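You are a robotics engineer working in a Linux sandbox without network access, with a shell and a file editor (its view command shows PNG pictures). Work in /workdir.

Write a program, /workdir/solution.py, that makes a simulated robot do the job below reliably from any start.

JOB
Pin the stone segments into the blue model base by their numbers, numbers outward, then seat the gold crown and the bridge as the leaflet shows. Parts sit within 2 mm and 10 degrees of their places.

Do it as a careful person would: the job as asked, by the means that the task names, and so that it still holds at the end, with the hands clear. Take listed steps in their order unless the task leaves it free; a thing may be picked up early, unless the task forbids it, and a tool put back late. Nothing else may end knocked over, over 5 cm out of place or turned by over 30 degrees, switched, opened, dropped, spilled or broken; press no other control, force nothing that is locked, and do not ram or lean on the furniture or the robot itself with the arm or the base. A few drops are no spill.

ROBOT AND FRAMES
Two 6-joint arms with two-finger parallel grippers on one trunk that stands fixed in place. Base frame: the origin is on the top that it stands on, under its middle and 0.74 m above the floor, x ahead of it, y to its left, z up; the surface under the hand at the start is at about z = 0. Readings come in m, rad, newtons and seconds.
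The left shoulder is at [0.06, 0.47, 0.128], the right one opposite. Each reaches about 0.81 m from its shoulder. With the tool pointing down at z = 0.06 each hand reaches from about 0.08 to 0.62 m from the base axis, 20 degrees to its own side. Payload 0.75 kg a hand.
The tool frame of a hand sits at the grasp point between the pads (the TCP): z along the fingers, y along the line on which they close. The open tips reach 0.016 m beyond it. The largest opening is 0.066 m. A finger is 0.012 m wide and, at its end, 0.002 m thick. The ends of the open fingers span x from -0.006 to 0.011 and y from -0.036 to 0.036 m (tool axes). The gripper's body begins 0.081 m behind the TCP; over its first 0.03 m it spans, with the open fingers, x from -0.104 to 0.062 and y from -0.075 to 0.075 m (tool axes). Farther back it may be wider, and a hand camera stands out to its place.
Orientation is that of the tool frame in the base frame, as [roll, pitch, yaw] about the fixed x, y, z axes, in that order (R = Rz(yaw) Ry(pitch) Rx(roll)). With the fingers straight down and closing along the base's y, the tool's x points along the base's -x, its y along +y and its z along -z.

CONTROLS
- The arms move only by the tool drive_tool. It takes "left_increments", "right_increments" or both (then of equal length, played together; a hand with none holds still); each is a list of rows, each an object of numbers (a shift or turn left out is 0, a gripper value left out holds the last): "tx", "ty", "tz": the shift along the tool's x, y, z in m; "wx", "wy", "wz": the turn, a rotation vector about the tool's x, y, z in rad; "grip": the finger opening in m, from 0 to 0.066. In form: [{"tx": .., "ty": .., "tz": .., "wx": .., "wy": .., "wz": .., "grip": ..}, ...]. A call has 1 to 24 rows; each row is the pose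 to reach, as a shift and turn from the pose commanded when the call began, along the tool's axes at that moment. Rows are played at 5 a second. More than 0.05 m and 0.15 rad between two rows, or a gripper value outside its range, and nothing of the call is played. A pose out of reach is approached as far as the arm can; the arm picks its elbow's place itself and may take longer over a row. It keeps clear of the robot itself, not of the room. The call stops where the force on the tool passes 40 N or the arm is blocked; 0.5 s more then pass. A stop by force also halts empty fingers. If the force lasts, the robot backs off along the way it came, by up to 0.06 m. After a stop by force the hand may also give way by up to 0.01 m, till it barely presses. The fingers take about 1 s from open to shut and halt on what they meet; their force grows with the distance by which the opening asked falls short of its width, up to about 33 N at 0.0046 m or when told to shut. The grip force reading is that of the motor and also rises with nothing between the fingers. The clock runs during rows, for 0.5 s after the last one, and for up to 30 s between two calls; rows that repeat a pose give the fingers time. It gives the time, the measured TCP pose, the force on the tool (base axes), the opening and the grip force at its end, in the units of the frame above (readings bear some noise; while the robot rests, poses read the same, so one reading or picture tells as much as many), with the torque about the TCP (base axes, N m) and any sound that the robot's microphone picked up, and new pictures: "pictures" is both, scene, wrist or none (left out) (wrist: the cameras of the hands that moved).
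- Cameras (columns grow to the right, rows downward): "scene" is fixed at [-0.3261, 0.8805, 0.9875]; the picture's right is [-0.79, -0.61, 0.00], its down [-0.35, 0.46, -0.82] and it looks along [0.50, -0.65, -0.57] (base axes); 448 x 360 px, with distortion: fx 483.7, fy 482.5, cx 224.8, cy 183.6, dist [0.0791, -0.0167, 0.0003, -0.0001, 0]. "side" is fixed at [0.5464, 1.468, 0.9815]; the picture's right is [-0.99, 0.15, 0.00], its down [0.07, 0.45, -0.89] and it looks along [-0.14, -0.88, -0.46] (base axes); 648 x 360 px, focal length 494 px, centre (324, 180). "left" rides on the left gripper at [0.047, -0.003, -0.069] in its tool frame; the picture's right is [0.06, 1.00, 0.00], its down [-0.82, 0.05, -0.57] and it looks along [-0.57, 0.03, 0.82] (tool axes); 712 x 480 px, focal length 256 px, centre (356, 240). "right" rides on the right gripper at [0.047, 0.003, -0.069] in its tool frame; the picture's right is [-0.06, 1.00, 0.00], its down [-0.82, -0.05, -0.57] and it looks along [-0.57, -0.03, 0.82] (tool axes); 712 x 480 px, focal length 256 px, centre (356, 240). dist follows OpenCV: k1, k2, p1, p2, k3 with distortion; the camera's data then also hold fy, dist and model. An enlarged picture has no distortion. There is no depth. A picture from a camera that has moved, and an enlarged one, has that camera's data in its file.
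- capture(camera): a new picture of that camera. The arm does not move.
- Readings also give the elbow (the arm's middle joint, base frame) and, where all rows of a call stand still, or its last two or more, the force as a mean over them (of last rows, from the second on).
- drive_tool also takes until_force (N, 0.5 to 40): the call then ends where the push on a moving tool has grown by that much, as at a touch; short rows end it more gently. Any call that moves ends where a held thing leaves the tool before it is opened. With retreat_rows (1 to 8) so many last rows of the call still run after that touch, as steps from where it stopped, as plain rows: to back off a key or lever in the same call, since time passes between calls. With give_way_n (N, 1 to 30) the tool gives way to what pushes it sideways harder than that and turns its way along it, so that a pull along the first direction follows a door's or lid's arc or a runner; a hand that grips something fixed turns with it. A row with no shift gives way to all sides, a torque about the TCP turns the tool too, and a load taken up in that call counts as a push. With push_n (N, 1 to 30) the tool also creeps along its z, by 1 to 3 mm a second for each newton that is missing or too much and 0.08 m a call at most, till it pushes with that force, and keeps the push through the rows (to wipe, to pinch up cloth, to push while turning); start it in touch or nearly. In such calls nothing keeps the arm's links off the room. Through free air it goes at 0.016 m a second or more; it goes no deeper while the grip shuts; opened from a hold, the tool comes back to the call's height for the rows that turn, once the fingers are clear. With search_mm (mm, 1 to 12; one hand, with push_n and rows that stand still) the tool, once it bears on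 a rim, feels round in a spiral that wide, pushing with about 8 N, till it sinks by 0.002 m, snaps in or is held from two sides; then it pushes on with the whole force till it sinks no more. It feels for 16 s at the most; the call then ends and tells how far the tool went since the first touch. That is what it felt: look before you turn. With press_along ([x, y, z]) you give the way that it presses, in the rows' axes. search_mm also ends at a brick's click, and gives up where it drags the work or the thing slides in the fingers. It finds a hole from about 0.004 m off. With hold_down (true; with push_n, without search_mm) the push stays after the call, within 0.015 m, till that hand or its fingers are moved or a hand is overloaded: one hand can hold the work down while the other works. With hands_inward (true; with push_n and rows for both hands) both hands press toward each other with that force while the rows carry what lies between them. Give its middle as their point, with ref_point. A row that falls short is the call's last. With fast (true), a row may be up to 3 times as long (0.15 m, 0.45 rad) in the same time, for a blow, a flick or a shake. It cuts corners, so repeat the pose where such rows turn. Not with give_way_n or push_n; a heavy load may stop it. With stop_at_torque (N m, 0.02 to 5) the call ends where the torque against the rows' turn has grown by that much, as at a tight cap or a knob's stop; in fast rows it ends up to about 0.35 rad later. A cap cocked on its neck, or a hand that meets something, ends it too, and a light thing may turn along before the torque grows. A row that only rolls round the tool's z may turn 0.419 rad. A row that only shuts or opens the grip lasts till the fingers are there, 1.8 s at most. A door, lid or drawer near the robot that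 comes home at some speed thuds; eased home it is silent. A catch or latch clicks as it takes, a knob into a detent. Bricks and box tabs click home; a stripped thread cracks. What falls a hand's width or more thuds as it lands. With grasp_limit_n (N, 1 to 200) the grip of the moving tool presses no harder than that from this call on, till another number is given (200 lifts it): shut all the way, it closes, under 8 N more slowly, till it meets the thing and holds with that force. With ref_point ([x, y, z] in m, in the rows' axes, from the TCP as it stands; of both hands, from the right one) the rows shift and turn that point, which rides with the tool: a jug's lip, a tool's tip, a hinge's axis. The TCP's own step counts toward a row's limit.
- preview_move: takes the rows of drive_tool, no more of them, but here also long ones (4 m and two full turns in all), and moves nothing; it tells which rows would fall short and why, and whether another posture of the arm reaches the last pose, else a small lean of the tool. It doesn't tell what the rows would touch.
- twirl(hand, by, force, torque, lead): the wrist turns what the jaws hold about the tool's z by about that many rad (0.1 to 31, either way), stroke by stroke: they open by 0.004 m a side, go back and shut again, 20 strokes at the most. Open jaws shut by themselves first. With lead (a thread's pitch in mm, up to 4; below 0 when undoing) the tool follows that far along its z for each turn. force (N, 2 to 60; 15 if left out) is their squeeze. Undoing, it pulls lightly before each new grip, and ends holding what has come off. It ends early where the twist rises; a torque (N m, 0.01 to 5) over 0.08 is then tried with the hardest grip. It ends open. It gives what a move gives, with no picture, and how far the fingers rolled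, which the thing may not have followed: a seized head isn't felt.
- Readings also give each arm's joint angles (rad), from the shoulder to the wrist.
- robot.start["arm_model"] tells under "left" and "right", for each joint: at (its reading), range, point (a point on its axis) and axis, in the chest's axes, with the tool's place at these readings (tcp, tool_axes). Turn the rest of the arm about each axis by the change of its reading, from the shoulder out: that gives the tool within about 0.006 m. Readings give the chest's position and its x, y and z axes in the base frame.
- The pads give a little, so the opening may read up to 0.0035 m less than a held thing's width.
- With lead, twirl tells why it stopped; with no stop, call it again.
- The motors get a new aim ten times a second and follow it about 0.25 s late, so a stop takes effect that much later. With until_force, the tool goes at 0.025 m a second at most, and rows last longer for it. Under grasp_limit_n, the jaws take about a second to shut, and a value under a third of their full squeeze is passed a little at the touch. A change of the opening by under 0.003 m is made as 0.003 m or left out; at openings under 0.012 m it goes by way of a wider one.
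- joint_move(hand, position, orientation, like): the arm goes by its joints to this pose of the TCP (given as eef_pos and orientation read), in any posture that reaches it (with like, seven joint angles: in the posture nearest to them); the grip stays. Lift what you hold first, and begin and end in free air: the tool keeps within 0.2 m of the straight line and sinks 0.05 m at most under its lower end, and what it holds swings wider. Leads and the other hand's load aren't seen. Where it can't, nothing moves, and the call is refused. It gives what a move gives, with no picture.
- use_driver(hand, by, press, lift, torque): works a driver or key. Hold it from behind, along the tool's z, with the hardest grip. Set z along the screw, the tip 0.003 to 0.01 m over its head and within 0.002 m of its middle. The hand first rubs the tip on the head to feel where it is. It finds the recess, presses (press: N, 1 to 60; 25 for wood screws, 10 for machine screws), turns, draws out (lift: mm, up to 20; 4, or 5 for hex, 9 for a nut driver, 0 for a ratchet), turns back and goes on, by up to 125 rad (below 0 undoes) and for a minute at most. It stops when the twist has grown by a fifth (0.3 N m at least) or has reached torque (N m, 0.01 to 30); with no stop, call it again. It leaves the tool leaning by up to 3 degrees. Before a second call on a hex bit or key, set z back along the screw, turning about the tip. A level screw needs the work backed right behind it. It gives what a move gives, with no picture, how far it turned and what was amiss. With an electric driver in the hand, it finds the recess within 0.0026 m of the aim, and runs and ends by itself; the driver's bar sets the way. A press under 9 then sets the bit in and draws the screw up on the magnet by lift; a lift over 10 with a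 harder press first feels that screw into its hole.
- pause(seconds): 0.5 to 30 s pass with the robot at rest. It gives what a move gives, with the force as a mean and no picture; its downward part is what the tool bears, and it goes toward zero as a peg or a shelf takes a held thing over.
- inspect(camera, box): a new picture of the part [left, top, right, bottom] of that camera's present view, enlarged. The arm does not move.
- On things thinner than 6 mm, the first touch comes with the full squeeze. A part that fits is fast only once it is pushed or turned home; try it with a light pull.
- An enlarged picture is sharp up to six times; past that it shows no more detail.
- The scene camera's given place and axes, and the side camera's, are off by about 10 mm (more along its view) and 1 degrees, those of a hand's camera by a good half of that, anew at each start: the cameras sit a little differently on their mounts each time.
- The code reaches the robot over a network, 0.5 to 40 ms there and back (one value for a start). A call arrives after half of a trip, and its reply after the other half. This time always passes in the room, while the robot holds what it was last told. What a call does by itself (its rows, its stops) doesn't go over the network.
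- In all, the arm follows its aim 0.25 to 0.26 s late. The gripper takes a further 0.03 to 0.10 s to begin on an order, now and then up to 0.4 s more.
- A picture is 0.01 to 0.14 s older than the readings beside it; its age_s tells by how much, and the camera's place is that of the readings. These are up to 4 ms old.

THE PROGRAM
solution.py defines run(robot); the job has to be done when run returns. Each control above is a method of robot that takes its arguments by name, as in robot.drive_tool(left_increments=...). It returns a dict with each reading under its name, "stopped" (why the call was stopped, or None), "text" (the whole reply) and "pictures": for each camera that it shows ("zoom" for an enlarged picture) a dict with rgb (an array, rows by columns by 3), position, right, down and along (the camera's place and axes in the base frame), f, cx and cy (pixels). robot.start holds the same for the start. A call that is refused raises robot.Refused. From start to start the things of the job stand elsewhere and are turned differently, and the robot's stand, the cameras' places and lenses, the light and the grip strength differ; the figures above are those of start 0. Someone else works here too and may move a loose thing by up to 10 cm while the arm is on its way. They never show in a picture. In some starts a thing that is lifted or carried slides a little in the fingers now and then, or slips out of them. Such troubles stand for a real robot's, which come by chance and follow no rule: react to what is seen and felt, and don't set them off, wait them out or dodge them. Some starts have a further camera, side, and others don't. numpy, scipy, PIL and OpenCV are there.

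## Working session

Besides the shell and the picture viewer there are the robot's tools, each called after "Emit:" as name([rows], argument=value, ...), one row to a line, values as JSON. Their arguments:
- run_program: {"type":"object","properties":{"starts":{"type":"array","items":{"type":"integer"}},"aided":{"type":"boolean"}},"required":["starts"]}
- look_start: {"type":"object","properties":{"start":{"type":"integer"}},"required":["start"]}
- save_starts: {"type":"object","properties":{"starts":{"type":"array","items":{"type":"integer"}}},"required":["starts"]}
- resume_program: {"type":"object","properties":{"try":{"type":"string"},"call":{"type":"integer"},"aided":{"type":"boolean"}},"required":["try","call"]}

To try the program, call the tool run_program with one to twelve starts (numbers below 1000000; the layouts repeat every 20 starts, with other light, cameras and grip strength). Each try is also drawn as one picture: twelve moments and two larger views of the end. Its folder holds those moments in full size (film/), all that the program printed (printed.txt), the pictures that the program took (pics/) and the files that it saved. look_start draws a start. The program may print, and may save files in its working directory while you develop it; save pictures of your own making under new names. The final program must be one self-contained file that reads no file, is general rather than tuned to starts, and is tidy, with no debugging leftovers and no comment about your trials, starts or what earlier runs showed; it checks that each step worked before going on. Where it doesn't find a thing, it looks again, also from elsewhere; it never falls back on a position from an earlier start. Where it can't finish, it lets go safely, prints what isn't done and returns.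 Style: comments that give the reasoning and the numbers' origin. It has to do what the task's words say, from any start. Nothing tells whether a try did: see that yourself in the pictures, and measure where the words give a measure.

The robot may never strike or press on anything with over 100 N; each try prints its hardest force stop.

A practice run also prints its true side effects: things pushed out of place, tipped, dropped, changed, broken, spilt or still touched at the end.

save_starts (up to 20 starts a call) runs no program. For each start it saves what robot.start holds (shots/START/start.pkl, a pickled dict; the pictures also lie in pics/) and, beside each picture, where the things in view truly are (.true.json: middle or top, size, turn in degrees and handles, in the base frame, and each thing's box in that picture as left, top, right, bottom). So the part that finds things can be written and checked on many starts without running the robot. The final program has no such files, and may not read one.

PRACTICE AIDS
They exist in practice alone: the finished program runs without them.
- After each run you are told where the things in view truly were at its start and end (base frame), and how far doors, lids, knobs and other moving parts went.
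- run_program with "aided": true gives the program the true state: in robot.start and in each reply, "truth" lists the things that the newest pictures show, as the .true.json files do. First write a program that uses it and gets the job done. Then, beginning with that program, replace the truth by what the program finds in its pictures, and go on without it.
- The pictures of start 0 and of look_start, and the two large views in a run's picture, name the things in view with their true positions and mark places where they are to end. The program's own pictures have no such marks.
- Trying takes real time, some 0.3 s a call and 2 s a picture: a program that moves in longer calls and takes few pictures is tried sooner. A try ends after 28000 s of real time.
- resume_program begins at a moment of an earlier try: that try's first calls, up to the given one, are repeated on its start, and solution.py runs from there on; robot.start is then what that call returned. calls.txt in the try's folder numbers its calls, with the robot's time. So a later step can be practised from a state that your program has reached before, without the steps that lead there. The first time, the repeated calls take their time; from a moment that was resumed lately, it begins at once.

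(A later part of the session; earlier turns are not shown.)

Emit:
run_program(starts=[40,43,45,47,50,53,56,59], aided=true)

```text
start 40: the program ran to its end; ended at 1299 s after 937 calls; force stops 0; side effects: none; picture: runs/036_start40/film.png
truly, at the start (base frame, m): blue model base middle [0.337, -0.216, 0.015], turned 28.0 degrees; molar segment middle [0.186, -0.31, 0.004], turned 135.0 degrees; crown die middle [0.149, -0.121, 0.005], turned -75.0 degrees; three-tooth segment middle [0.143, 0.006, 0.018], turned -173.0 degrees; left incisor segment middle [0.226, -0.14, 0.018], turned 178.0 degrees; right incisor segment middle [0.224, -0.262, 0.018], turned -103.0 degrees; canine segment middle [0.359, -0.405, 0.018], turned -76.0 degrees; premolar die middle [0.282, 0.071, 0.003], turned -34.0 degrees; gap segment middle [0.412, -0.336, 0.005], turned 123.0 degrees; bridge die middle [0.226, 0.036, 0.005], turned 141.0 degrees; porcelain bridge middle [0.365, -0.029, 0.026], turned -91.0 degrees; incisal pin middle [0.44, 0.512, 0.049], turned -90.0 degrees; green upper model middle [0.343, 0.505, 0.014], turned -90.0 degrees; die rack middle [0.269, -0.395, 0.009], turned -90.0 degrees; post rack middle [0.439, 0.56, 0.012], turned -90.0 degrees; articulator frame middle [0.307, 0.375, 0.011], turned -90.0 degrees
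truly, at the end (base frame, m): blue model base middle [0.337, -0.216, 0.015], turned 28.0 degrees; molar segment middle [0.306, -0.215, 0.036], turned -57.0 degrees; crown die middle [0.312, -0.223, 0.035], turned -51.0 degrees; three-tooth segment middle [0.324, -0.234, 0.037], turned -35.0 degrees; left incisor segment middle [0.34, -0.239, 0.037], turned 7.0 degrees; right incisor segment middle [0.353, -0.232, 0.037], turned 48.0 degrees; canine segment middle [0.359, -0.219, 0.037], turned 85.0 degrees; premolar die middle [0.358, -0.208, 0.035], turned 99.0 degrees; gap segment middle [0.357, -0.199, 0.032], turned 106.0 degrees; bridge die middle [0.353, -0.19, 0.035], turned 114.0 degrees; gold crown middle [0.312, -0.223, 0.05], turned 129.0 degrees; porcelain bridge middle [0.356, -0.198, 0.05], turned 107.0 degrees; incisal pin middle [0.44, 0.512, 0.049], turned -90.0 degrees; die rack middle [0.268, -0.395, 0.009], turned -90.0 degrees; green upper model middle [0.343, 0.505, 0.014], turned -90.0 degrees; post rack middle [0.439, 0.56, 0.012], turned -90.0 degrees
11 checked; 3 troubles

start 43: the program ran to its end; ended at 1333 s after 1033 calls; force stops 0; side effects: none; picture: runs/036_start43/film.png
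truly, at the start (base frame, m): blue model base middle [0.352, -0.197, 0.015], turned 164.0 degrees; molar segment middle [0.231, -0.299, 0.024], turned -86.0 degrees; crown die middle [0.205, -0.179, 0.005], turned -35.0 degrees; three-tooth segment middle [0.252, -0.088, 0.018], turned 140.0 degrees; left incisor segment middle [0.066, -0.119, 0.007], turned -52.0 degrees; right incisor segment middle [0.424, -0.306, 0.018], turned 119.0 degrees; canine segment middle [0.172, -0.304, 0.018], turned -22.0 degrees; premolar die middle [0.446, -0.012, 0.003], turned -3.0 degrees; gap segment middle [0.397, -0.421, 0.005], turned 138.0 degrees; bridge die middle [0.164, -0.189, 0.005], turned -53.0 degrees; porcelain bridge middle [0.359, -0.033, 0.026], turned -86.0 degrees; incisal pin middle [0.44, 0.512, 0.049], turned -90.0 degrees; green upper model middle [0.343, 0.505, 0.014], turned -90.0 degrees; post rack middle [0.439, 0.56, 0.012], turned -90.0 degrees; articulator frame middle [0.307, 0.375, 0.011], turned -90.0 degrees; leaflet middle [0.608, 0.375, 0.133], turned -90.0 degrees
truly, at the end (base frame, m): blue model base middle [0.352, -0.197, 0.015], turned 164.0 degrees; molar segment middle [0.373, -0.22, 0.036], turned 78.0 degrees; crown die middle [0.375, -0.21, 0.035], turned 86.0 degrees; three-tooth segment middle [0.374, -0.193, 0.037], turned 101.0 degrees; left incisor segment middle [0.366, -0.179, 0.037], turned 142.0 degrees; right incisor segment middle [0.352, -0.174, 0.037], turned -176.0 degrees; canine segment middle [0.339, -0.179, 0.037], turned -140.0 degrees; premolar die middle [0.331, -0.188, 0.035], turned -126.0 degrees; gap segment middle [0.326, -0.195, 0.032], turned -115.0 degrees; bridge die middle [0.322, -0.204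, 0.035], turned -111.0 degrees; gold crown middle [0.375, -0.209, 0.05], turned 176.0 degrees; porcelain bridge middle [0.326, -0.197, 0.05], turned -117.0 degrees; die rack middle [0.228, -0.334, 0.009], turned -86.0 degrees; incisal pin middle [0.44, 0.512, 0.049], turned -90.0 degrees; green upper model middle [0.343, 0.505, 0.014], turned -90.0 degrees; post rack middle [0.439, 0.56, 0.012], turned -90.0 degrees
11 checked; 3 troubles

start 45: the program ran to its end; ended at 1470 s after 1076 calls; force stops 0; side effects: none; picture: runs/036_start45/film.png
truly, at the start (base frame, m): blue model base middle [0.206, -0.202, 0.015], turned 97.0 degrees; molar segment middle [0.026, -0.278, 0.004], turned -58.0 degrees; crown die middle [0.351, -0.209, 0.005], turned 80.0 degrees; three-tooth segment middle [0.057, -0.082, 0.018], turned 123.0 degrees; left incisor segment middle [0.079, -0.127, 0.018], turned 172.0 degrees; right incisor segment middle [0.323, -0.319, 0.018], turned -18.0 degrees; canine segment middle [0.378, -0.332, 0.018], turned 178.0 degrees; premolar die middle [0.296, -0.244, 0.003], turned 4.0 degrees; gap segment middle [0.316, -0.399, 0.005], turned -67.0 degrees; bridge die middle [0.353, -0.261, 0.005], turned -161.0 degrees; gold crown middle [0.329, -0.044, 0.026], turned -74.0 degrees; porcelain bridge middle [0.342, -0.091, 0.026], turned -74.0 degrees; incisal pin middle [0.39, 0.512, 0.049], turned -90.0 degrees; post rack middle [0.389, 0.56, 0.012], turned -90.0 degrees; green upper model middle [0.293, 0.505, 0.014], turned -90.0 degrees; leaflet middle [0.558, 0.375, 0.133], turned -90.0 degrees
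truly, at the end (base frame, m): blue model base middle [0.206, -0.202, 0.015], turned 97.0 degrees; molar segment middle [0.194, -0.23, 0.036], turned 10.0 degrees; crown die middle [0.204, -0.227, 0.035], turned 18.0 degrees; three-tooth segment middle [0.218, -0.22, 0.037], turned 34.0 degrees; left incisor segment middle [0.229, -0.207, 0.037], turned 75.0 degrees; right incisor segment middle [0.228, -0.192, 0.037], turned 116.0 degrees; canine segment middle [0.218, -0.183, 0.037], turned 154.0 degrees; premolar die middle [0.207, -0.179, 0.035], turned 167.0 degrees; gap segment middle [0.198, -0.177, 0.032], turned 176.0 degrees; bridge die middle [0.188, -0.177, 0.035], turned -177.0 degrees; gold crown middle [0.203, -0.227, 0.05], turned -162.0 degrees; porcelain bridge middle [0.196, -0.178, 0.05], turned 176.0 degrees; incisal pin middle [0.39, 0.512, 0.049], turned -90.0 degrees; post rack middle [0.389, 0.56, 0.012], turned -90.0 degrees; die rack middle [0.219, -0.395, 0.009], turned -90.0 degrees; green upper model middle [0.293, 0.505, 0.014], turned -90.0 degrees
11 checked; 5 troubles

start 47: the program ran to its end; ended at 1936 s after 1473 calls; force stops 0; side effects: dm crown on the floor; picture: runs/036_start47/film.png
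truly, at the start (base frame, m): blue model base middle [0.198, -0.199, 0.015], turned -13.0 degrees; molar segment middle [0.03, -0.309, 0.004], turned -71.0 degrees; crown die middle [0.301, -0.285, 0.005], turned -69.0 degrees; three-tooth segment middle [0.188, 0.1, 0.009], turned 50.0 degrees; left incisor segment middle [0.036, -0.192, 0.018], turned -7.0 degrees; right incisor segment middle [0.098, -0.216, 0.018], turned 168.0 degrees; canine segment middle [0.119, -0.34, 0.018], turned 40.0 degrees; premolar die middle [0.259, -0.001, 0.003], turned 90.0 degrees; gap segment middle [0.306, -0.351, 0.005], turned 133.0 degrees; bridge die middle [0.381, -0.111, 0.005], turned -178.0 degrees; gold crown middle [0.315, -0.053, 0.026], turned -95.0 degrees; porcelain bridge middle [0.311, -0.102, 0.026], turned -95.0 degrees; incisal pin middle [0.39, 0.512, 0.049], turned -90.0 degrees; leaflet middle [0.558, 0.375, 0.133], turned -90.0 degrees; post rack middle [0.389, 0.56, 0.012], turned -90.0 degrees; green upper model middle [0.293, 0.505, 0.014], turned -90.0 degrees
truly, at the end (base frame, m): blue model base middle [0.198, -0.199, 0.015], turned -14.0 degrees; molar segment middle [0.176, -0.177, 0.036], turned -99.0 degrees; crown die middle [0.175, -0.187, 0.035], turned -93.0 degrees; three-tooth segment middle [0.187, 0.113, 0.009], turned 51.0 degrees; left incisor segment middle [0.185, -0.218, 0.037], turned -35.0 degrees; right incisor segment middle [0.199, -0.222, 0.037], turned 5.0 degrees; canine segment middle [0.212, -0.216, 0.037], turned 42.0 degrees; premolar die middle [0.22, -0.208, 0.035], turned 56.0 degrees; gap segment middle [0.224, -0.2, 0.032], turned 65.0 degrees; bridge die middle [0.227, -0.191, 0.035], turned 72.0 degrees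; porcelain bridge middle [0.224, -0.199, 0.05], turned 65.0 degrees; die rack middle [0.218, -0.395, 0.009], turned -90.0 degrees; incisal pin middle [0.39, 0.512, 0.049], turned -90.0 degrees; leaflet middle [0.523, -0.24, 0.133], turned -96.0 degrees; crown stand middle [0.315, -0.076, 0.013], turned -96.0 degrees; leaflet middle [0.558, 0.375, 0.133], turned -90.0 degrees
9 checked; 21 troubles

start 50: the program ran to its end; ended at 1210 s after 899 calls; force stops 0; side effects: none; picture: runs/036_start50/film.png
truly, at the start (base frame, m): blue model base middle [0.317, -0.189, 0.015], turned 87.0 degrees; molar segment middle [0.16, -0.291, 0.004], turned -72.0 degrees; crown die middle [0.391, -0.34, 0.005], turned 98.0 degrees; three-tooth segment middle [0.155, 0.062, 0.018], turned -123.0 degrees; left incisor segment middle [0.145, 0.004, 0.018], turned 37.0 degrees; right incisor segment middle [0.227, -0.252, 0.018], turned 56.0 degrees; canine segment middle [0.102, -0.306, 0.018], turned -50.0 degrees; premolar die middle [0.318, 0.035, 0.003], turned 77.0 degrees; gap segment middle [0.279, -0.39, 0.004], turned -109.0 degrees; bridge die middle [0.197, -0.204, 0.005], turned -160.0 degrees; gold crown middle [0.331, -0.015, 0.026], turned -84.0 degrees; porcelain bridge middle [0.336, -0.064, 0.026], turned -84.0 degrees; incisal pin middle [0.39, 0.512, 0.049], turned -90.0 degrees; post rack middle [0.389, 0.56, 0.012], turned -90.0 degrees; green upper model middle [0.293, 0.505, 0.014], turned -90.0 degrees; leaflet middle [0.558, 0.375, 0.133], turned -90.0 degrees
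truly, at the end (base frame, m): blue model base middle [0.317, -0.189, 0.015], turned 87.0 degrees; molar segment middle [0.3, -0.214, 0.036], turned 1.0 degrees; crown die middle [0.31, -0.214, 0.035], turned 7.0 degrees; three-tooth segment middle [0.326, -0.209, 0.037], turned 24.0 degrees; left incisor segment middle [0.338, -0.198, 0.037], turned 65.0 degrees; right incisor segment middle [0.339, -0.183, 0.037], turned 106.0 degrees; canine segment middle [0.331, -0.172, 0.037], turned 140.0 degrees; premolar die middle [0.321, -0.166, 0.035], turned 157.0 degrees; gap segment middle [0.313, -0.163, 0.032], turned 166.0 degrees; bridge die middle [0.303, -0.162, 0.035], turned 172.0 degrees; gold crown middle [0.31, -0.214, 0.05], turned -173.0 degrees; porcelain bridge middle [0.311, -0.163, 0.05], turned 166.0 degrees; incisal pin middle [0.39, 0.512, 0.049], turned -90.0 degrees; die rack middle [0.232, -0.4, 0.009], turned -86.0 degrees; post rack middle [0.389, 0.56, 0.012], turned -90.0 degrees; green upper model middle [0.293, 0.505, 0.014], turned -90.0 degrees
11 checked; 4 troubles

start 53: the program ran to its end; ended at 1997 s after 1463 calls; force stops 1, the hardest at 46 N; side effects: none; picture: runs/036_start53/film.png
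truly, at the start (base frame, m): blue model base middle [0.265, -0.248, 0.015], turned 96.0 degrees; molar segment middle [0.14, -0.339, 0.004], turned 31.0 degrees; crown die middle [0.249, -0.578, 0.005], turned -167.0 degrees; three-tooth segment middle [0.179, -0.02, 0.018], turned -83.0 degrees; left incisor segment middle [0.151, -0.168, 0.018], turned -88.0 degrees; right incisor segment middle [0.342, -0.391, 0.018], turned -171.0 degrees; canine segment middle [0.366, -0.436, 0.018], turned -62.0 degrees; premolar die middle [0.378, 0.016, 0.003], turned 124.0 degrees; gap segment middle [0.277, -0.543, 0.005], turned 78.0 degrees; bridge die middle [0.104, -0.062, 0.005], turned -76.0 degrees; gold crown middle [0.358, -0.066, 0.026], turned -113.0 degrees; porcelain bridge middle [0.339, -0.112, 0.026], turned -113.0 degrees; incisal pin middle [0.44, 0.462, 0.049], turned -90.0 degrees; green upper model middle [0.343, 0.455, 0.014], turned -90.0 degrees; post rack middle [0.439, 0.51, 0.012], turned -90.0 degrees; white mounting plate middle [0.349, 0.55, 0.015], turned -90.0 degrees
truly, at the end (base frame, m): blue model base middle [0.265, -0.248, 0.015], turned 96.0 degrees; molar segment middle [0.252, -0.276, 0.036], turned 10.0 degrees; crown die middle [0.262, -0.274, 0.035], turned 17.0 degrees; three-tooth segment middle [0.277, -0.267, 0.037], turned 33.0 degrees; left incisor segment middle [0.288, -0.253, 0.037], turned 74.0 degrees; right incisor segment middle [0.287, -0.239, 0.037], turned 115.0 degrees; canine segment middle [0.277, -0.229, 0.037], turned 153.0 degrees; premolar die middle [0.266, -0.225, 0.035], turned 167.0 degrees; gap segment middle [0.257, -0.223, 0.032], turned 176.0 degrees; bridge die middle [0.247, -0.223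, 0.035], turned -178.0 degrees; gold crown middle [0.265, -0.273, 0.055], turned -165.0 degrees; porcelain bridge middle [0.256, -0.224, 0.05], turned 175.0 degrees; incisal pin middle [0.44, 0.462, 0.049], turned -90.0 degrees; green upper model middle [0.343, 0.455, 0.014], turned -90.0 degrees; post rack middle [0.439, 0.51, 0.012], turned -90.0 degrees; white mounting plate middle [0.349, 0.55, 0.015], turned -90.0 degrees
10 checked; 14 troubles

start 56: the program ran to its end; ended at 1131 s after 834 calls; force stops 0; side effects: none; picture: runs/036_start56/film.png
truly, at the start (base frame, m): blue model base middle [0.293, -0.216, 0.015], turned 177.0 degrees; molar segment middle [0.193, -0.236, 0.004], turned -179.0 degrees; crown die middle [0.38, -0.399, 0.005], turned 3.0 degrees; three-tooth segment middle [0.147, 0.005, 0.018], turned -1.0 degrees; left incisor segment middle [0.12, -0.084, 0.018], turned 107.0 degrees; right incisor segment middle [0.094, -0.174, 0.018], turned 123.0 degrees; canine segment middle [0.267, -0.308, 0.018], turned 175.0 degrees; premolar die middle [0.399, -0.223, 0.003], turned 66.0 degrees; gap segment middle [0.147, -0.332, 0.005], turned 69.0 degrees; bridge die middle [0.274, 0.062, 0.005], turned -147.0 degrees; gold crown middle [0.355, 0.009, 0.026], turned -114.0 degrees; porcelain bridge middle [0.335, -0.036, 0.026], turned -114.0 degrees; incisal pin middle [0.39, 0.512, 0.049], turned -90.0 degrees; post rack middle [0.389, 0.56, 0.012], turned -90.0 degrees; green upper model middle [0.293, 0.505, 0.014], turned -90.0 degrees; leaflet middle [0.558, 0.375, 0.133], turned -90.0 degrees
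truly, at the end (base frame, m): blue model base middle [0.293, -0.215, 0.015], turned 176.0 degrees; molar segment middle [0.318, -0.233, 0.036], turned 90.0 degrees; crown die middle [0.318, -0.223, 0.035], turned 97.0 degrees; three-tooth segment middle [0.313, -0.207, 0.037], turned 113.0 degrees; left incisor segment middle [0.302, -0.194, 0.037], turned 154.0 degrees; right incisor segment middle [0.288, -0.193, 0.037], turned -165.0 degrees; canine segment middle [0.276, -0.2, 0.037], turned -128.0 degrees; premolar die middle [0.27, -0.211, 0.035], turned -113.0 degrees; gap segment middle [0.267, -0.219, 0.032], turned -105.0 degrees; bridge die middle [0.265, -0.229, 0.035], turned -99.0 degrees; gold crown middle [0.318, -0.223, 0.05], turned -83.0 degrees; porcelain bridge middle [0.268, -0.22, 0.05], turned -105.0 degrees; incisal pin middle [0.39, 0.512, 0.049], turned -90.0 degrees; post rack middle [0.389, 0.56, 0.012], turned -90.0 degrees; leaflet middle [0.558, 0.375, 0.133], turned -90.0 degrees; green upper model middle [0.293, 0.505, 0.014], turned -90.0 degrees
11 checked; 2 troubles

start 59: the program ran to its end; ended at 1418 s after 1070 calls; force stops 0; side effects: none; picture: runs/036_start59/film.png
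truly, at the start (base frame, m): blue model base middle [0.257, -0.192, 0.015], turned -175.0 degrees; molar segment middle [0.233, -0.289, 0.004], turned 99.0 degrees; crown die middle [0.417, -0.329, 0.005], turned -122.0 degrees; three-tooth segment middle [0.219, 0.023, 0.018], turned -128.0 degrees; left incisor segment middle [0.106, -0.175, 0.018], turned -143.0 degrees; right incisor segment middle [0.33, -0.331, 0.018], turned -176.0 degrees; canine segment middle [0.353, -0.474, 0.018], turned 11.0 degrees; premolar die middle [0.4, 0.065, 0.003], turned -72.0 degrees; gap segment middle [0.116, -0.249, 0.005], turned -4.0 degrees; bridge die middle [0.141, -0.31, 0.005], turned 175.0 degrees; gold crown middle [0.344, -0.011, 0.026], turned -57.0 degrees; porcelain bridge middle [0.372, -0.052, 0.026], turned -57.0 degrees; die rack middle [0.269, -0.035, 0.009], turned -90.0 degrees; crown stand middle [0.36, -0.034, 0.013], turned -57.0 degrees; purple bite record middle [0.25, 0.14, 0.004], turned -90.0 degrees; upper arm middle [0.375, 0.16, 0.008], turned -90.0 degrees
truly, at the end (base frame, m): blue model base middle [0.257, -0.192, 0.015], turned -174.0 degrees; molar segment middle [0.285, -0.205, 0.036], turned 100.0 degrees; crown die middle [0.282, -0.195, 0.035], turned 107.0 degrees; three-tooth segment middle [0.276, -0.18, 0.037], turned 123.0 degrees; left incisor segment middle [0.262, -0.169, 0.037], turned 164.0 degrees; right incisor segment middle [0.248, -0.17, 0.037], turned -155.0 degrees; canine segment middle [0.238, -0.18, 0.037], turned -118.0 degrees; premolar die middle [0.234, -0.191, 0.035], turned -104.0 degrees; gap segment middle [0.232, -0.199, 0.032], turned -96.0 degrees; bridge die middle [0.232, -0.21, 0.035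], turned -89.0 degrees; gold crown middle [0.282, -0.195, 0.05], turned -73.0 degrees; porcelain bridge middle [0.233, -0.201, 0.05], turned -96.0 degrees; die rack middle [0.267, -0.394, 0.009], turned -90.0 degrees; articulator frame middle [0.307, 0.375, 0.011], turned -90.0 degrees; green upper model middle [0.343, 0.505, 0.014], turned -90.0 degrees; incisal table middle [0.304, 0.265, 0.008], turned -90.0 degrees
11 checked; 4 troubles
```

```bash
cd /workdir/dev
grep -h stays ../runs/036_*/dev.txt | awk '{print $5}' | sort | tr '\n' ' '; echo; sed -n '/== 3/,/== 4/p' ../runs/036_start47/dev.txt | grep -v SNAP | cut -c1-170 | head -90
```

```text
0.91 0.96 0.97 0.97 0.97 0.98 0.98 0.98 0.98 0.98 0.98 0.98 0.99 0.99 0.99 0.99 0.99 0.99 0.99 0.99 0.99 0.99 0.99 1.0 1.0 1.0 1.0 1.0 1.0 1.0 1.0 1.0 1.0 1.0 
 247  351s p64 == 3
 253  351s p64  plan 3 cost 11.2 tilt 103 w 25 to table
 257  360s p65     fit 3 m0.94 n406 (0.6 -0.9 0.2 | -0.2 0.2 0.1)
 268  376s p65  grip 20.2 of 24.7 18.4
 268  376s p65 TROUBLE something is no longer in its place
 286  396s p70     fit base m0.96 n855 (0.4 -0.3 0.1 | -0.0 0.3 0.0)
 286  396s p70 survey 2 1 1 5 3 -0.578
 289  402s p71  view 3 [0.94] 668 999 False
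 293  411s p72  view 3 [0.94 0.94] 1108 999 False
 293  411s p72 ['1', '2', '3', '4', '5', '6', '7', '8', '9', 'bridge', 'crown']
 293  411s p72 == 3
 299  411s p72  plan 3 cost 11.2 tilt 115 w 25 to table
 303  420s p73     fit 3 m0.94 n396 (0.2 -0.6 0.2 | -0.1 0.0 -0.4)
 313  435s p73  grip 20.2 of 24.7 19.3
 313  435s p73 TROUBLE something is no longer in its place
 331  455s p78     fit base m0.96 n855 (0.0 0.2 -0.1 | -0.0 0.2 -0.0)
 331  455s p78 survey 2 2 1 4 3 -0.578
 334  460s p79  view 3 [0.95] 636 999 False
 337  468s p80  view 3 [0.95 0.93] 1065 999 False
 337  468s p80 ['1', '2', '3', '4', '5', '6', '7', '8', '9', 'bridge', 'crown']
 337  468s p80 == 3
 343  468s p80  plan 3 cost 11.3 tilt 90 w 25 to table
 347  476s p81     fit 3 m0.92 n411 (0.2 -0.5 -0.0 | 0.7 0.2 0.1)
 355  491s p81  grip 18.7 of 24.7 19.8
 355  491s p81 TROUBLE something is no longer in its place
 373  510s p86     fit base m0.96 n855 (0.2 -0.1 0.1 | -0.0 0.2 0.0)
 373  510s p86 survey 2 2 1 4 3 -0.578
 376  516s p87  view 3 [0.95] 692 999 False
 380  525s p88  view 3 [0.95 0.91] 1116 999 False
 380  525s p88 ['1', '2', '3', '4', '5', '6', '7', '8', '9', 'bridge', 'crown']
 380  525s p88 == 3
 386  525s p88  plan 3 cost 12.7 tilt 89 w 25 to table
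 391  539s p89     fit 3 m0.95 n379 (-0.0 -0.4 0.2 | 0.3 0.5 0.0)
 396  547s p89  grip 18.7 of 24.7 18.0
 396  547s p89 TROUBLE something is no longer in its place
 418  571s p95     fit base m0.96 n855 (-0.2 0.2 0.0 | 0.0 0.3 -0.0)
 418  571s p95 survey 2 2 1 11 3 -0.578
 421  577s p96  view 3 [0.95] 678 999 False
 425  587s p97  view 3 [0.95 0.94] 1098 999 False
 425  587s p97 ['1', '2', '3', '4', '5', '6', '7', '8', '9', 'bridge', 'crown']
 425  587s p97 == 3
 431  587s p97  plan 3 cost 11.2 tilt 103 w 25 to table
 436  599s p98     fit 3 m0.87 n372 (-0.2 -0.9 0.0 | 0.2 0.1 -0.5)
 443  610s p98  grip 19.4 of 24.7 17.6
 443  610s p98 TROUBLE something is no longer in its place
 465  635s p104     fit base m0.97 n855 (0.2 -0.1 -0.2 | -0.0 0.2 -0.0)
 465  635s p104 survey 2 2 1 7 3 -0.578
 468  641s p105  view 3 [0.93] 694 999 False
 471  649s p106  view 3 [0.93 0.95] 1125 999 False
 471  649s p106 ['1', '2', '3', '4', '5', '6', '7', '8', '9', 'bridge', 'crown']
 471  649s p106 == 3
 477  649s p106  plan 3 cost 12.2 tilt 77 w 25 to table
 482  661s p107     fit 3 m0.97 n369 (0.3 -0.2 -0.1 | 0.8 0.5 -0.3)
 491  677s p107  grip 18.4 of 24.7 19.8
 491  677s p107 TROUBLE something is no longer in its place
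 509  696s p112     fit base m0.97 n855 (-0.3 -0.1 0.2 | -0.0 0.3 -0.0)
 509  696s p112 survey 2 2 1 5 3 -0.578
 512  701s p113  view 3 [0.9] 651 999 False
 516  711s p114  view 3 [0.9  0.94] 1106 999 False
 516  711s p114 ['1', '2', '3', '4', '5', '6', '7', '8', '9', 'bridge', 'crown']
 516  711s p114 == 3
 522  711s p114  plan 3 cost 17.5 tilt 90 w 36 to table
 527  723s p115     fit 3 m0.95 n296 (0.2 -0.9 0.2 | 0.8 0.5 0.6)
 533  732s p115  grip 30.2 of 36.1 18.6
 533  732s p115 TROUBLE something is no longer in its place
 551  752s p120     fit base m0.96 n855 (0.1 0.2 0.1 | 0.0 0.3 -0.0)
 551  752s p120 survey 2 2 1 6 3 -0.578
 554  757s p121  view 3 [0.91] 743 999 False
 557  763s p122  view 3 [0.91 0.85] 1436 999 False
 557  763s p122 ['1', '2', '3', '4', '5', '6', '7', '8', '9', 'bridge', 'crown']
 557  763s p122 == 3
 561  763s p122  plan 3 cost 6.5 tilt 41 w 25 to rack
 566  772s p123     fit 3 m0.92 n279 (-0.0 0.4 -0.1 | 0.7 0.1 -0.8)
 577  793s p123  grip 19.1 of 24.7 19.0
 577  793s p123 TROUBLE something is no longer in its place
 599  816s p129     fit base m0.96 n855 (-0.0 -0.1 0.0 | -0.0 0.3 0.1)
 599  816s p129 survey 2 2 1 7 3 -0.578
 602  822s p130  view 3 [0.89] 747 999 False
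 605  827s p131  view 3 [0.88 0.84] 1350 999 False
 605  827s p131 ['1', '2', '3', '4', '5', '6', '7', '8', '9', 'bridge', 'crown']
 605  827s p131 == 3
 609  827s p131  plan 3 cost 7.7 tilt 54 w 25 to rack
 613  836s p132     fit 3 m0.90 n336 (-0.0 -0.2 0.9 | -0.4 0.1 -0.7)
 626  856s p132  grip 18.4 of 24.7 20.0
 626  856s p132 TROUBLE something is no longer in its place
 648  879s p138     fit base m0.96 n855 (0.2 0.1 -0.1 | -0.0 0.3 -0.1)
 648  879s p138 survey 2 2 1 6 3 -0.578
 651  885s p139  view 3 [0.89] 746 999 False
 654  891s p140  view 3 [0.89 0.82] 1398 999 False
 654  891s p140 ['1', '2', '3', '4', '5', '6', '7', '8', '9', 'bridge', 'crown']
```

```bash
cd /workdir/dev; for s in 43 53; do echo "#### $s"; sed -n '/DROPPED crown/,/== bridge/p' ../runs/036_start$s/dev.txt | grep -v -e SNAP -e 'fit base' -e "'1', '2'" | cut -c1-130 | head -$((s==43?45:120)); done
```

```text
#### 43
 712  933s p175 DROPPED crown (336.0 -312.8 50.1 | 160.8 -31.9 148.7)
 712  933s p175 TROUBLE test drop
 730  952s p180 survey 2 1 1 12 3 -0.578
 733  956s p181 stand 0.91 [-37, -96] [('crown', np.float64(0.47), -219)]
 736  961s p182  view crown [0.92] 91 4 False
 739  967s p183  view crown [0.92 0.97] 225 62 False
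 739  967s p183 == crown
 741  967s p183  plan crown cost 9.0 tilt 48 w 10 to base
 746  979s p184     fit crown m0.90 n68 (0.3 -0.6 0.6 | -0.3 -0.9 -0.3)
 753  988s p184  grip 9.3 of 9.9 18.5
 755  990s p185     fit crown m0.81 n34 (0.3 0.1 -0.0 | -0.9 0.4 -0.6)
 758  990s p185  plan crown cost 7.8 tilt 49 w 10 to table
 762 1002s p186     fit crown m0.85 n33 (-0.0 -0.4 -0.1 | 1.2 0.0 0.3)
 767 1008s p187     fit crown m0.84 n67 (-0.7 -0.3 1.1 | -1.1 -1.4 0.4)
 767 1008s p187   left (-0.7 -0.3 1.1 | -1.1 -1.4 0.4)
 769 1008s p187  plan crown cost 1.7 tilt 25 w 11 to base
 774 1018s p188     fit crown m0.81 n67 (-2.2 1.4 -2.6 | -0.4 -1.0 1.0)
 781 1028s p188  grip 9.1 of 10.6 18.0
 783 1030s p189     fit crown m0.73 n40 (-0.6 0.3 0.8 | -0.3 -0.4 -0.2)
 784 1030s p190     fit crown m0.83 n41 (1.3 0.1 2.7 | -0.4 3.3 -2.7)
 784 1030s p190   swung 0.83 (1.3 0.1 2.7 | -0.4 3.3 -2.7)
 784 1030s p190 NOWAY it has slid in the fingers
 785 1030s p190  plan crown cost 0.6 tilt 23 w 10 to base
 788 1034s p191     fit crown m0.85 n41 (0.3 0.0 0.3 | 0.5 0.6 -0.7)
 792 1036s p194     fit crown m0.93 n41 (0.1 0.1 0.1 | 0.7 0.4 -0.6)
 795 1040s p194   over [ 0.3 -0.3  8.9]
 796 1041s p194   in [-1.6  1.1  1.7] [-0.8, -2.0, 4.5]
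 797 1043s p194   down [-2.   1.4  1.9] [-0.5, -1.4, 1.4]
 798 1043s p195     fit crown m0.95 n30 (0.2 -0.0 0.2 | -0.2 0.0 -0.4)
 798 1043s p195   seen [-1.8  1.4  2.2]
 805 1050s p197     fit crown m0.85 n54 (-0.5 0.3 0.5 | -0.6 -1.2 0.7)
 805 1050s p197   check crown m0.85 (-0.5 0.3 0.5 | -0.6 -1.2 0.7) None
 805 1050s p197 == bridge
#### 53
 629  880s p162 DROPPED crown (429.6 -387.9 52.4 | -163.0 34.6 -173.1)
 629  880s p162 TROUBLE test drop
 647  899s p167 survey 2 1 1 4 3 -0.636
 650  904s p168 stand 0.96 [42, -97] [('crown', np.float64(0.57), -150)]
 653  908s p169  view crown [1.] 164 17 False
 656  913s p170  view crown [1.   0.86] 271 18 False
 659  918s p171  view crown [1.   0.86 0.95] 399 14 False
 663  925s p172  view crown [1.   0.86 0.95 0.95] 524 12 False
 663  925s p172 == crown
 665  925s p172  plan crown cost 1.8 tilt 25 w 11 to base
 670  937s p173     fit crown m0.96 n67 (-0.6 0.5 -0.3 | 0.2 0.4 0.9)
 674  943s p173  grip 9.5 of 10.6 20.3
 676  944s p174     fit crown m0.89 n32 (-0.1 -0.0 0.2 | 0.1 0.9 0.1)
 680  949s p175     fit crown m0.89 n31 (-0.2 -0.1 -0.2 | -0.2 0.4 -0.2)
 684  951s p178     fit crown m0.96 n32 (-0.1 -0.1 -0.1 | -0.3 0.3 0.2)
 688  956s p178   over [ 0.4 -0.   9. ]
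 689  958s p178   in [-2.7  0.   4.5] [-0.7, -0.9, 10.2]
 692  962s p178   over [-0.3  0.2  9.1]
 693  964s p178   in [-0.2 -0.9  4.2] [-0.3, 0.3, 7.7]
 694  965s p178   over [0.8 0.2 9.2]
 695  967s p178   in [ 0.3 -0.4  5.5] [0.4, -0.6, 8.8]
 698  968s p180     fit crown m0.87 n30 (-0.4 -0.1 0.3 | 0.1 -0.3 -0.2)
 701  973s p180   over [-1.  -0.5  9. ]
 702  974s p180   in [-0.5 -0.5  4.6] [0.9, -0.6, 4.0]
 703  976s p180   over [0.8 0.6 8.9]
 704  977s p180   in [-0.6 -1.2  5.8] [0.9, -1.3, 3.9]
 707  981s p180   over [ 1.2 -0.1  8.8]
 708  983s p180   in [-0.3  0.4  5.7] [1.9, 1.9, 8.0]
 711  984s p182     fit crown m0.83 n29 (-0.2 -0.0 0.0 | -0.5 -1.8 0.1)
 712  986s p182   over [ 1.2 -0.1  8.7]
 713  988s p182   in [ 1.  -1.   5.7] [-0.4, -1.4, 9.0]
 715  990s p182   over [ 1.2 -0.6  9.1]
 716  992s p182   in [ 0.7 -0.5  5.4] [0.9, 0.2, 9.5]
 719  996s p182   over [-1.3  0.1  8.7]
 720  998s p182   in [-1.   0.6  5. ] [0.4, 2.5, 6.7]
 723  999s p184     fit crown m0.81 n31 (0.4 0.1 -0.4 | -0.1 -1.5 -0.1)
 727 1005s p184   over [2.9 0.6 7.7]
 728 1006s p184   in [1.6 0.3 5.1] [-0.5, 1.9, 5.9]
 729 1008s p184 TROUBLE it does not go in
 747 1025s p190 survey 2 1 1 5 3 -0.635
 747 1025s p190 == crown
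 748 1025s p190  plan crown cost 2.1 tilt 26 w 11 to base
 751 1033s p191     fit crown m0.56 n29 (0.0 -0.1 0.1 | -0.1 0.3 0.1)
 752 1033s p192     fit crown m0.89 n39 (4.8 0.1 3.9 | -1.3 -17.3 -0.5)
 752 1033s p192   swung 0.89 (4.8 0.1 3.9 | -1.3 -17.3 -0.5)
 752 1033s p192 NOWAY it has slid in the fingers
 753 1033s p192  plan crown cost 4.8 tilt 43 w 11 to base
 756 1038s p193     fit crown m0.97 n37 (0.2 -0.1 0.1 | -0.3 -0.1 0.1)
 760 1040s p196     fit crown m0.95 n39 (0.0 -0.0 0.0 | 0.3 -0.2 0.0)
 760 1040s p196   over [0.1 0.5 9.8]
 761 1042s p196   in [-2.6 -1.   6.4] [-3.8, -3.8, 9.6]
 764 1046s p196   over [-0.2  0.2  9.4]
 765 1047s p196   in [-1.6 -0.3  5.8] [-1.6, -3.5, 9.4]
 766 1049s p196   over [-0.   0.8  8.3]
 767 1050s p196   in [-0.4  0.5  5.5] [-2.4, -3.6, 9.5]
 770 1052s p198     fit crown m0.67 n37 (-0.2 0.1 0.5 | 0.2 -1.3 -0.1)
 771 1052s p199     fit crown m0.98 n19 (-10.1 -0.0 -1.4 | 0.9 17.4 1.4)
 771 1052s p199   swung 0.67 (-0.2 0.1 0.5 | 0.2 -1.3 -0.1)
 773 1056s p199   over [1.  0.6 8.5]
 774 1058s p199   in [ 1.  -0.8  5.2] [0.2, -2.8, 7.2]
 778 1063s p199   over [0.2 0.  9.7]
 779 1065s p199   in [ 1.2 -0.1  5. ] [-3.3, -0.1, 6.4]
 781 1068s p199   over [ 0.2 -0.2  9.4]
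 782 1069s p199   in [-0.4 -0.6  5.6] [-2.3, -3.2, 9.4]
 785 1071s p201     fit crown m0.86 n38 (-0.0 -0.0 0.9 | 0.2 0.8 0.1)
 785 1071s p201   over [0.3 0.6 9.3]
 786 1072s p201   in [0.  1.2 6. ] [-3.0, -2.5, 11.4]
 788 1076s p201   over [ 0.4 -0.7  9.3]
 789 1077s p201   in [-0.2 -0.7  6.1] [-1.2, -2.7, 8.8]
 791 1080s p201   over [1.6 0.3 9. ]
 792 1082s p201   in [ 1.7 -0.6  5.6] [-1.6, -2.3, 9.4]
 795 1083s p203     fit crown m0.83 n38 (-0.2 0.1 0.1 | 0.1 -0.2 -0.3)
 798 1088s p203   over [0.8 0.5 8.4]
 799 1089s p203   in [ 0.3 -0.6  6.1] [-1.8, -4.0, 9.2]
 800 1091s p203 TROUBLE it does not go in
 816 1106s p208 survey 2 1 0 4 3 -0.636
 821 1118s p208 TROUBLE it has been set down for a new grip
 841 1136s p214 survey 2 1 1 9 3 -0.636
 844 1142s p215 stand 0.92 [56, -82] [('crown', np.float64(0.63), -128)]
 847 1147s p216  view crown [1.] 136 43 False
 850 1153s p217  view crown [0.99 0.87] 280 59 False
 853 1156s p218  view crown [0.99 0.91 0.93] 450 83 False
 853 1156s p218 == crown
 855 1156s p218  plan crown cost 1.8 tilt 25 w 11 to base
 859 1165s p219     fit crown m0.99 n54 (-0.3 0.5 0.0 | 0.3 -0.5 -0.7)
 863 1171s p219  grip 9.5 of 10.6 18.7
 865 1173s p220     fit crown m1.00 n28 (-0.1 -0.3 -0.1 | 0.4 0.2 0.7)
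 869 1176s p221     fit crown m0.99 n28 (0.0 0.0 0.2 | 0.1 -0.8 0.2)
 873 1178s p224     fit crown m0.99 n27 (0.1 0.0 0.2 | 0.1 -0.0 -0.0)
 875 1182s p224   over [-0.4  0.3  8.8]
 876 1183s p224   in [-0.3  0.3  4.2] [0.3, 0.1, 9.5]
 879 1187s p224   over [ 0.7 -0.4  9.1]
 880 1189s p224   in [ 0.4 -0.6  4.1] [2.3, 0.0, 8.7]
 884 1194s p224   over [-0.9 -0.   9.1]
 885 1196s p224   in [-1.6 -0.2  4. ] [1.9, 1.2, 7.7]
 888 1197s p226     fit crown m0.99 n27 (-0.1 0.2 0.1 | 0.1 0.6 -0.3)
 889 1199s p226   over [1.3 0.5 9.8]
 890 1201s p226   in [0.4 0.  3.9] [1.5, 0.4, 7.9]
 892 1204s p226   over [ 1.7 -0.3  9.6]
 893 1205s p226   in [ 0.5 -0.4  3.8] [2.3, 1.0, 6.9]
 896 1209s p226   over [ 1.2 -0.3  8.6]
 897 1211s p226   in [1.6 0.2 4. ] [1.0, 1.9, 7.1]
 900 1212s p228     fit crown m0.95 n27 (0.0 -0.0 -0.1 | -0.3 -0.5 -0.3)
 902 1215s p228   over [-1.3 -0.1  9.6]
 903 1217s p228   in [ 0.3 -0.   3.8] [2.1, 0.6, 9.5]
 906 1221s p228   over [-1.4  0.1  8.8]
 907 1223s p228   in [-0.4  0.   3.7] [2.1, -0.6, 7.8]
 909 1226s p228   over [-0.9  0.2  9.2]
 910 1227s p228   in [-0.1  0.7  3.8] [2.2, 0.1, 8.0]
 913 1229s p230     fit crown m0.97 n27 (-0.0 0.0 -0.1 | -0.1 -0.3 -0.3)
 914 1230s p230   over [-0.7 -0.4  9.4]
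 915 1232s p230   in [-2.2 -1.1  3.5] [-0.2, -0.7, 6.9]
 916 1234s p230 TROUBLE it does not go in
 934 1251s p236 survey 2 1 0 3 3 -0.635
 934 1251s p236 == crown
 935 1251s p236  plan crown cost 2.1 tilt 23 w 11 to base
 938 1259s p237     fit crown m0.99 n26 (-0.0 0.0 0.3 | -0.1 0.4 -0.1)
 942 1261s p240     fit crown m0.98 n26 (-0.0 0.0 0.1 | 0.1 0.5 -0.1)
 944 1264s p240   over [-0.3  0.7  8.9]
 945 1265s p240   in [-0.2  0.5  3.9] [2.1, -0.1, 10.1]
```

```bash
cd /workdir/dev; grep -h -e TROUBLE -e NOWAY -e DROPPED ../runs/036_start{40,43,45,50,56,59}/dev.txt | cut -c1-130; echo; grep -e TROUBLE -e DROPPED ../runs/036_start47/dev.txt | tail -14 | cut -c1-130; cat vw.py
```

```text
 193  319s p52 NOWAY it has slid in the fingers
 641  900s p170 DROPPED crown (183.0 -183.6 76.3 | 169.7 11.5 158.3)
 641  900s p170 TROUBLE test drop
 690  971s p183 NOWAY it has slid in the fingers
 735 1040s p190 TROUBLE something is no longer in its place
 816 1147s p210 DROPPED bridge (126.3 -180.8 51.2 | 154.4 8.4 139.8)
 816 1147s p210 TROUBLE test drop
 712  933s p175 DROPPED crown (336.0 -312.8 50.1 | 160.8 -31.9 148.7)
 712  933s p175 TROUBLE test drop
 784 1030s p190 NOWAY it has slid in the fingers
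 822 1074s p199 DROPPED bridge (379.6 -448.3 52.5 | 155.2 -28.9 -121.2)
 822 1074s p199 TROUBLE test drop
 863 1127s p210 NOWAY it has slid in the fingers
 936 1227s p224 TROUBLE it does not go in
 191  305s p48 TROUBLE stopped in row 23 (right hand): the held thing left the tool; the commanded pose is now the measured one
 703  961s p166 DROPPED crown (346.5 -466.8 59.6 | -176.3 23.7 -172.8)
 703  961s p166 TROUBLE test drop
 727  989s p173 TROUBLE it has not been found
 783 1075s p187 NOWAY it has slid in the fingers
 795 1091s p189 TROUBLE something is no longer in its place
 934 1281s p219 DROPPED bridge (328.8 -326.7 62.7 | 165.0 -37.0 -114.4)
 934 1281s p219 TROUBLE test drop
1019 1407s p239 NOWAY it has slid in the fingers
 604  847s p160 DROPPED crown (305.8 -298.2 58.1 | -174.1 32.4 153.2)
 604  847s p160 TROUBLE test drop
 625  871s p166 TROUBLE it has not been found
 672  930s p178 NOWAY it has slid in the fingers
 680  941s p180 NOWAY it has slid in the fingers
 691  953s p182 TROUBLE something is no longer in its place
 780 1069s p203 DROPPED bridge (358.9 -289.0 73.1 | -155.0 -1.9 -102.4)
 780 1069s p203 TROUBLE test drop
 638  878s p162 DROPPED crown (173.9 -164.6 62.1 | 161.9 15.9 159.9)
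 638  878s p162 TROUBLE test drop
 730  999s p183 DROPPED bridge (430.8 -444.1 62.9 | 176.5 26.8 129.5)
 730  999s p183 TROUBLE test drop
 136  231s p38 NOWAY it has slid in the fingers
 519  732s p131 NOWAY it has slid in the fingers
 753 1025s p190 DROPPED crown (359.9 -257.3 65.3 | -175.5 -25.7 -135.5)
 753 1025s p190 TROUBLE test drop
 892 1207s p218 DROPPED bridge (350.0 -279.3 52.7 | 163.5 -13.4 166.6)
 892 1207s p218 TROUBLE test drop
 916 1233s p225 TROUBLE it has not been found
 961 1294s p235 TROUBLE stopped in row 10 (right hand): the held thing left the tool; the commanded pose is now the measured one

 677  922s p141 TROUBLE something is no longer in its place
1083 1419s p238 DROPPED crown (382.8 -496.7 61.5 | -159.1 -24.1 -96.1)
1083 1419s p238 TROUBLE test drop
1107 1450s p245 TROUBLE it has not been found
1133 1484s p253 TROUBLE it has not been found
1158 1516s p261 TROUBLE it has not been found
1182 1547s p268 TROUBLE it has not been found
1205 1579s p275 TROUBLE it has not been found
1228 1611s p282 TROUBLE it has not been found
1252 1640s p290 TROUBLE it has not been found
1283 1687s p298 TROUBLE something is no longer in its place
1306 1715s p305 TROUBLE it has not been found
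1349 1775s p314 DROPPED bridge (305.8 -187.5 63.4 | 178.6 29.9 -138.3)
1349 1775s p314 TROUBLE test drop
"""python3 vw.py RUN cols scale pic... : pictures of a run with the fits drawn (prefix r = raw)."""
from dbg import *
import sys
def shape_of(n,opening=0.02):
    return {**PARTS,'base':model_with(()),'BASE':BASE,'rack0':RACKS[0],'rack1':RACKS[1],'stand':STAND,'spot':SPOT}.get(n) or hand_shape(round(opening,3))
def picture(D,i):
    l=dict(D['pics'][i]); l['rgb']=cv2.imdecode(l['jpg'],1); p=Picture(l,l['pose']); p.reading,p.opening,p.hand=l['reading'],l['opening'],l['hand']; return p
def blockers_of(f,p): return [Thing(shape_of(n,p.opening),T) for n,T in f['blockers']]
if __name__=='__main__':
    D=load_run(sys.argv[1]); ims=[]; labels=[]
    for a in sys.argv[4:]:
        i=int(a.lstrip('r')); p=picture(D,i); im=show(p)
        if a[0]!='r':
            for f in D['fits']:
                if f['pic']==i: draw(im,p,shape_of(f['shape']),f['fit'][0],blockers_of(f,p))
        ims.append(im); labels.append(i)
    cv2.imwrite('/tmp/m.png',mont(ims,int(sys.argv[2]),float(sys.argv[3]),labels))
```

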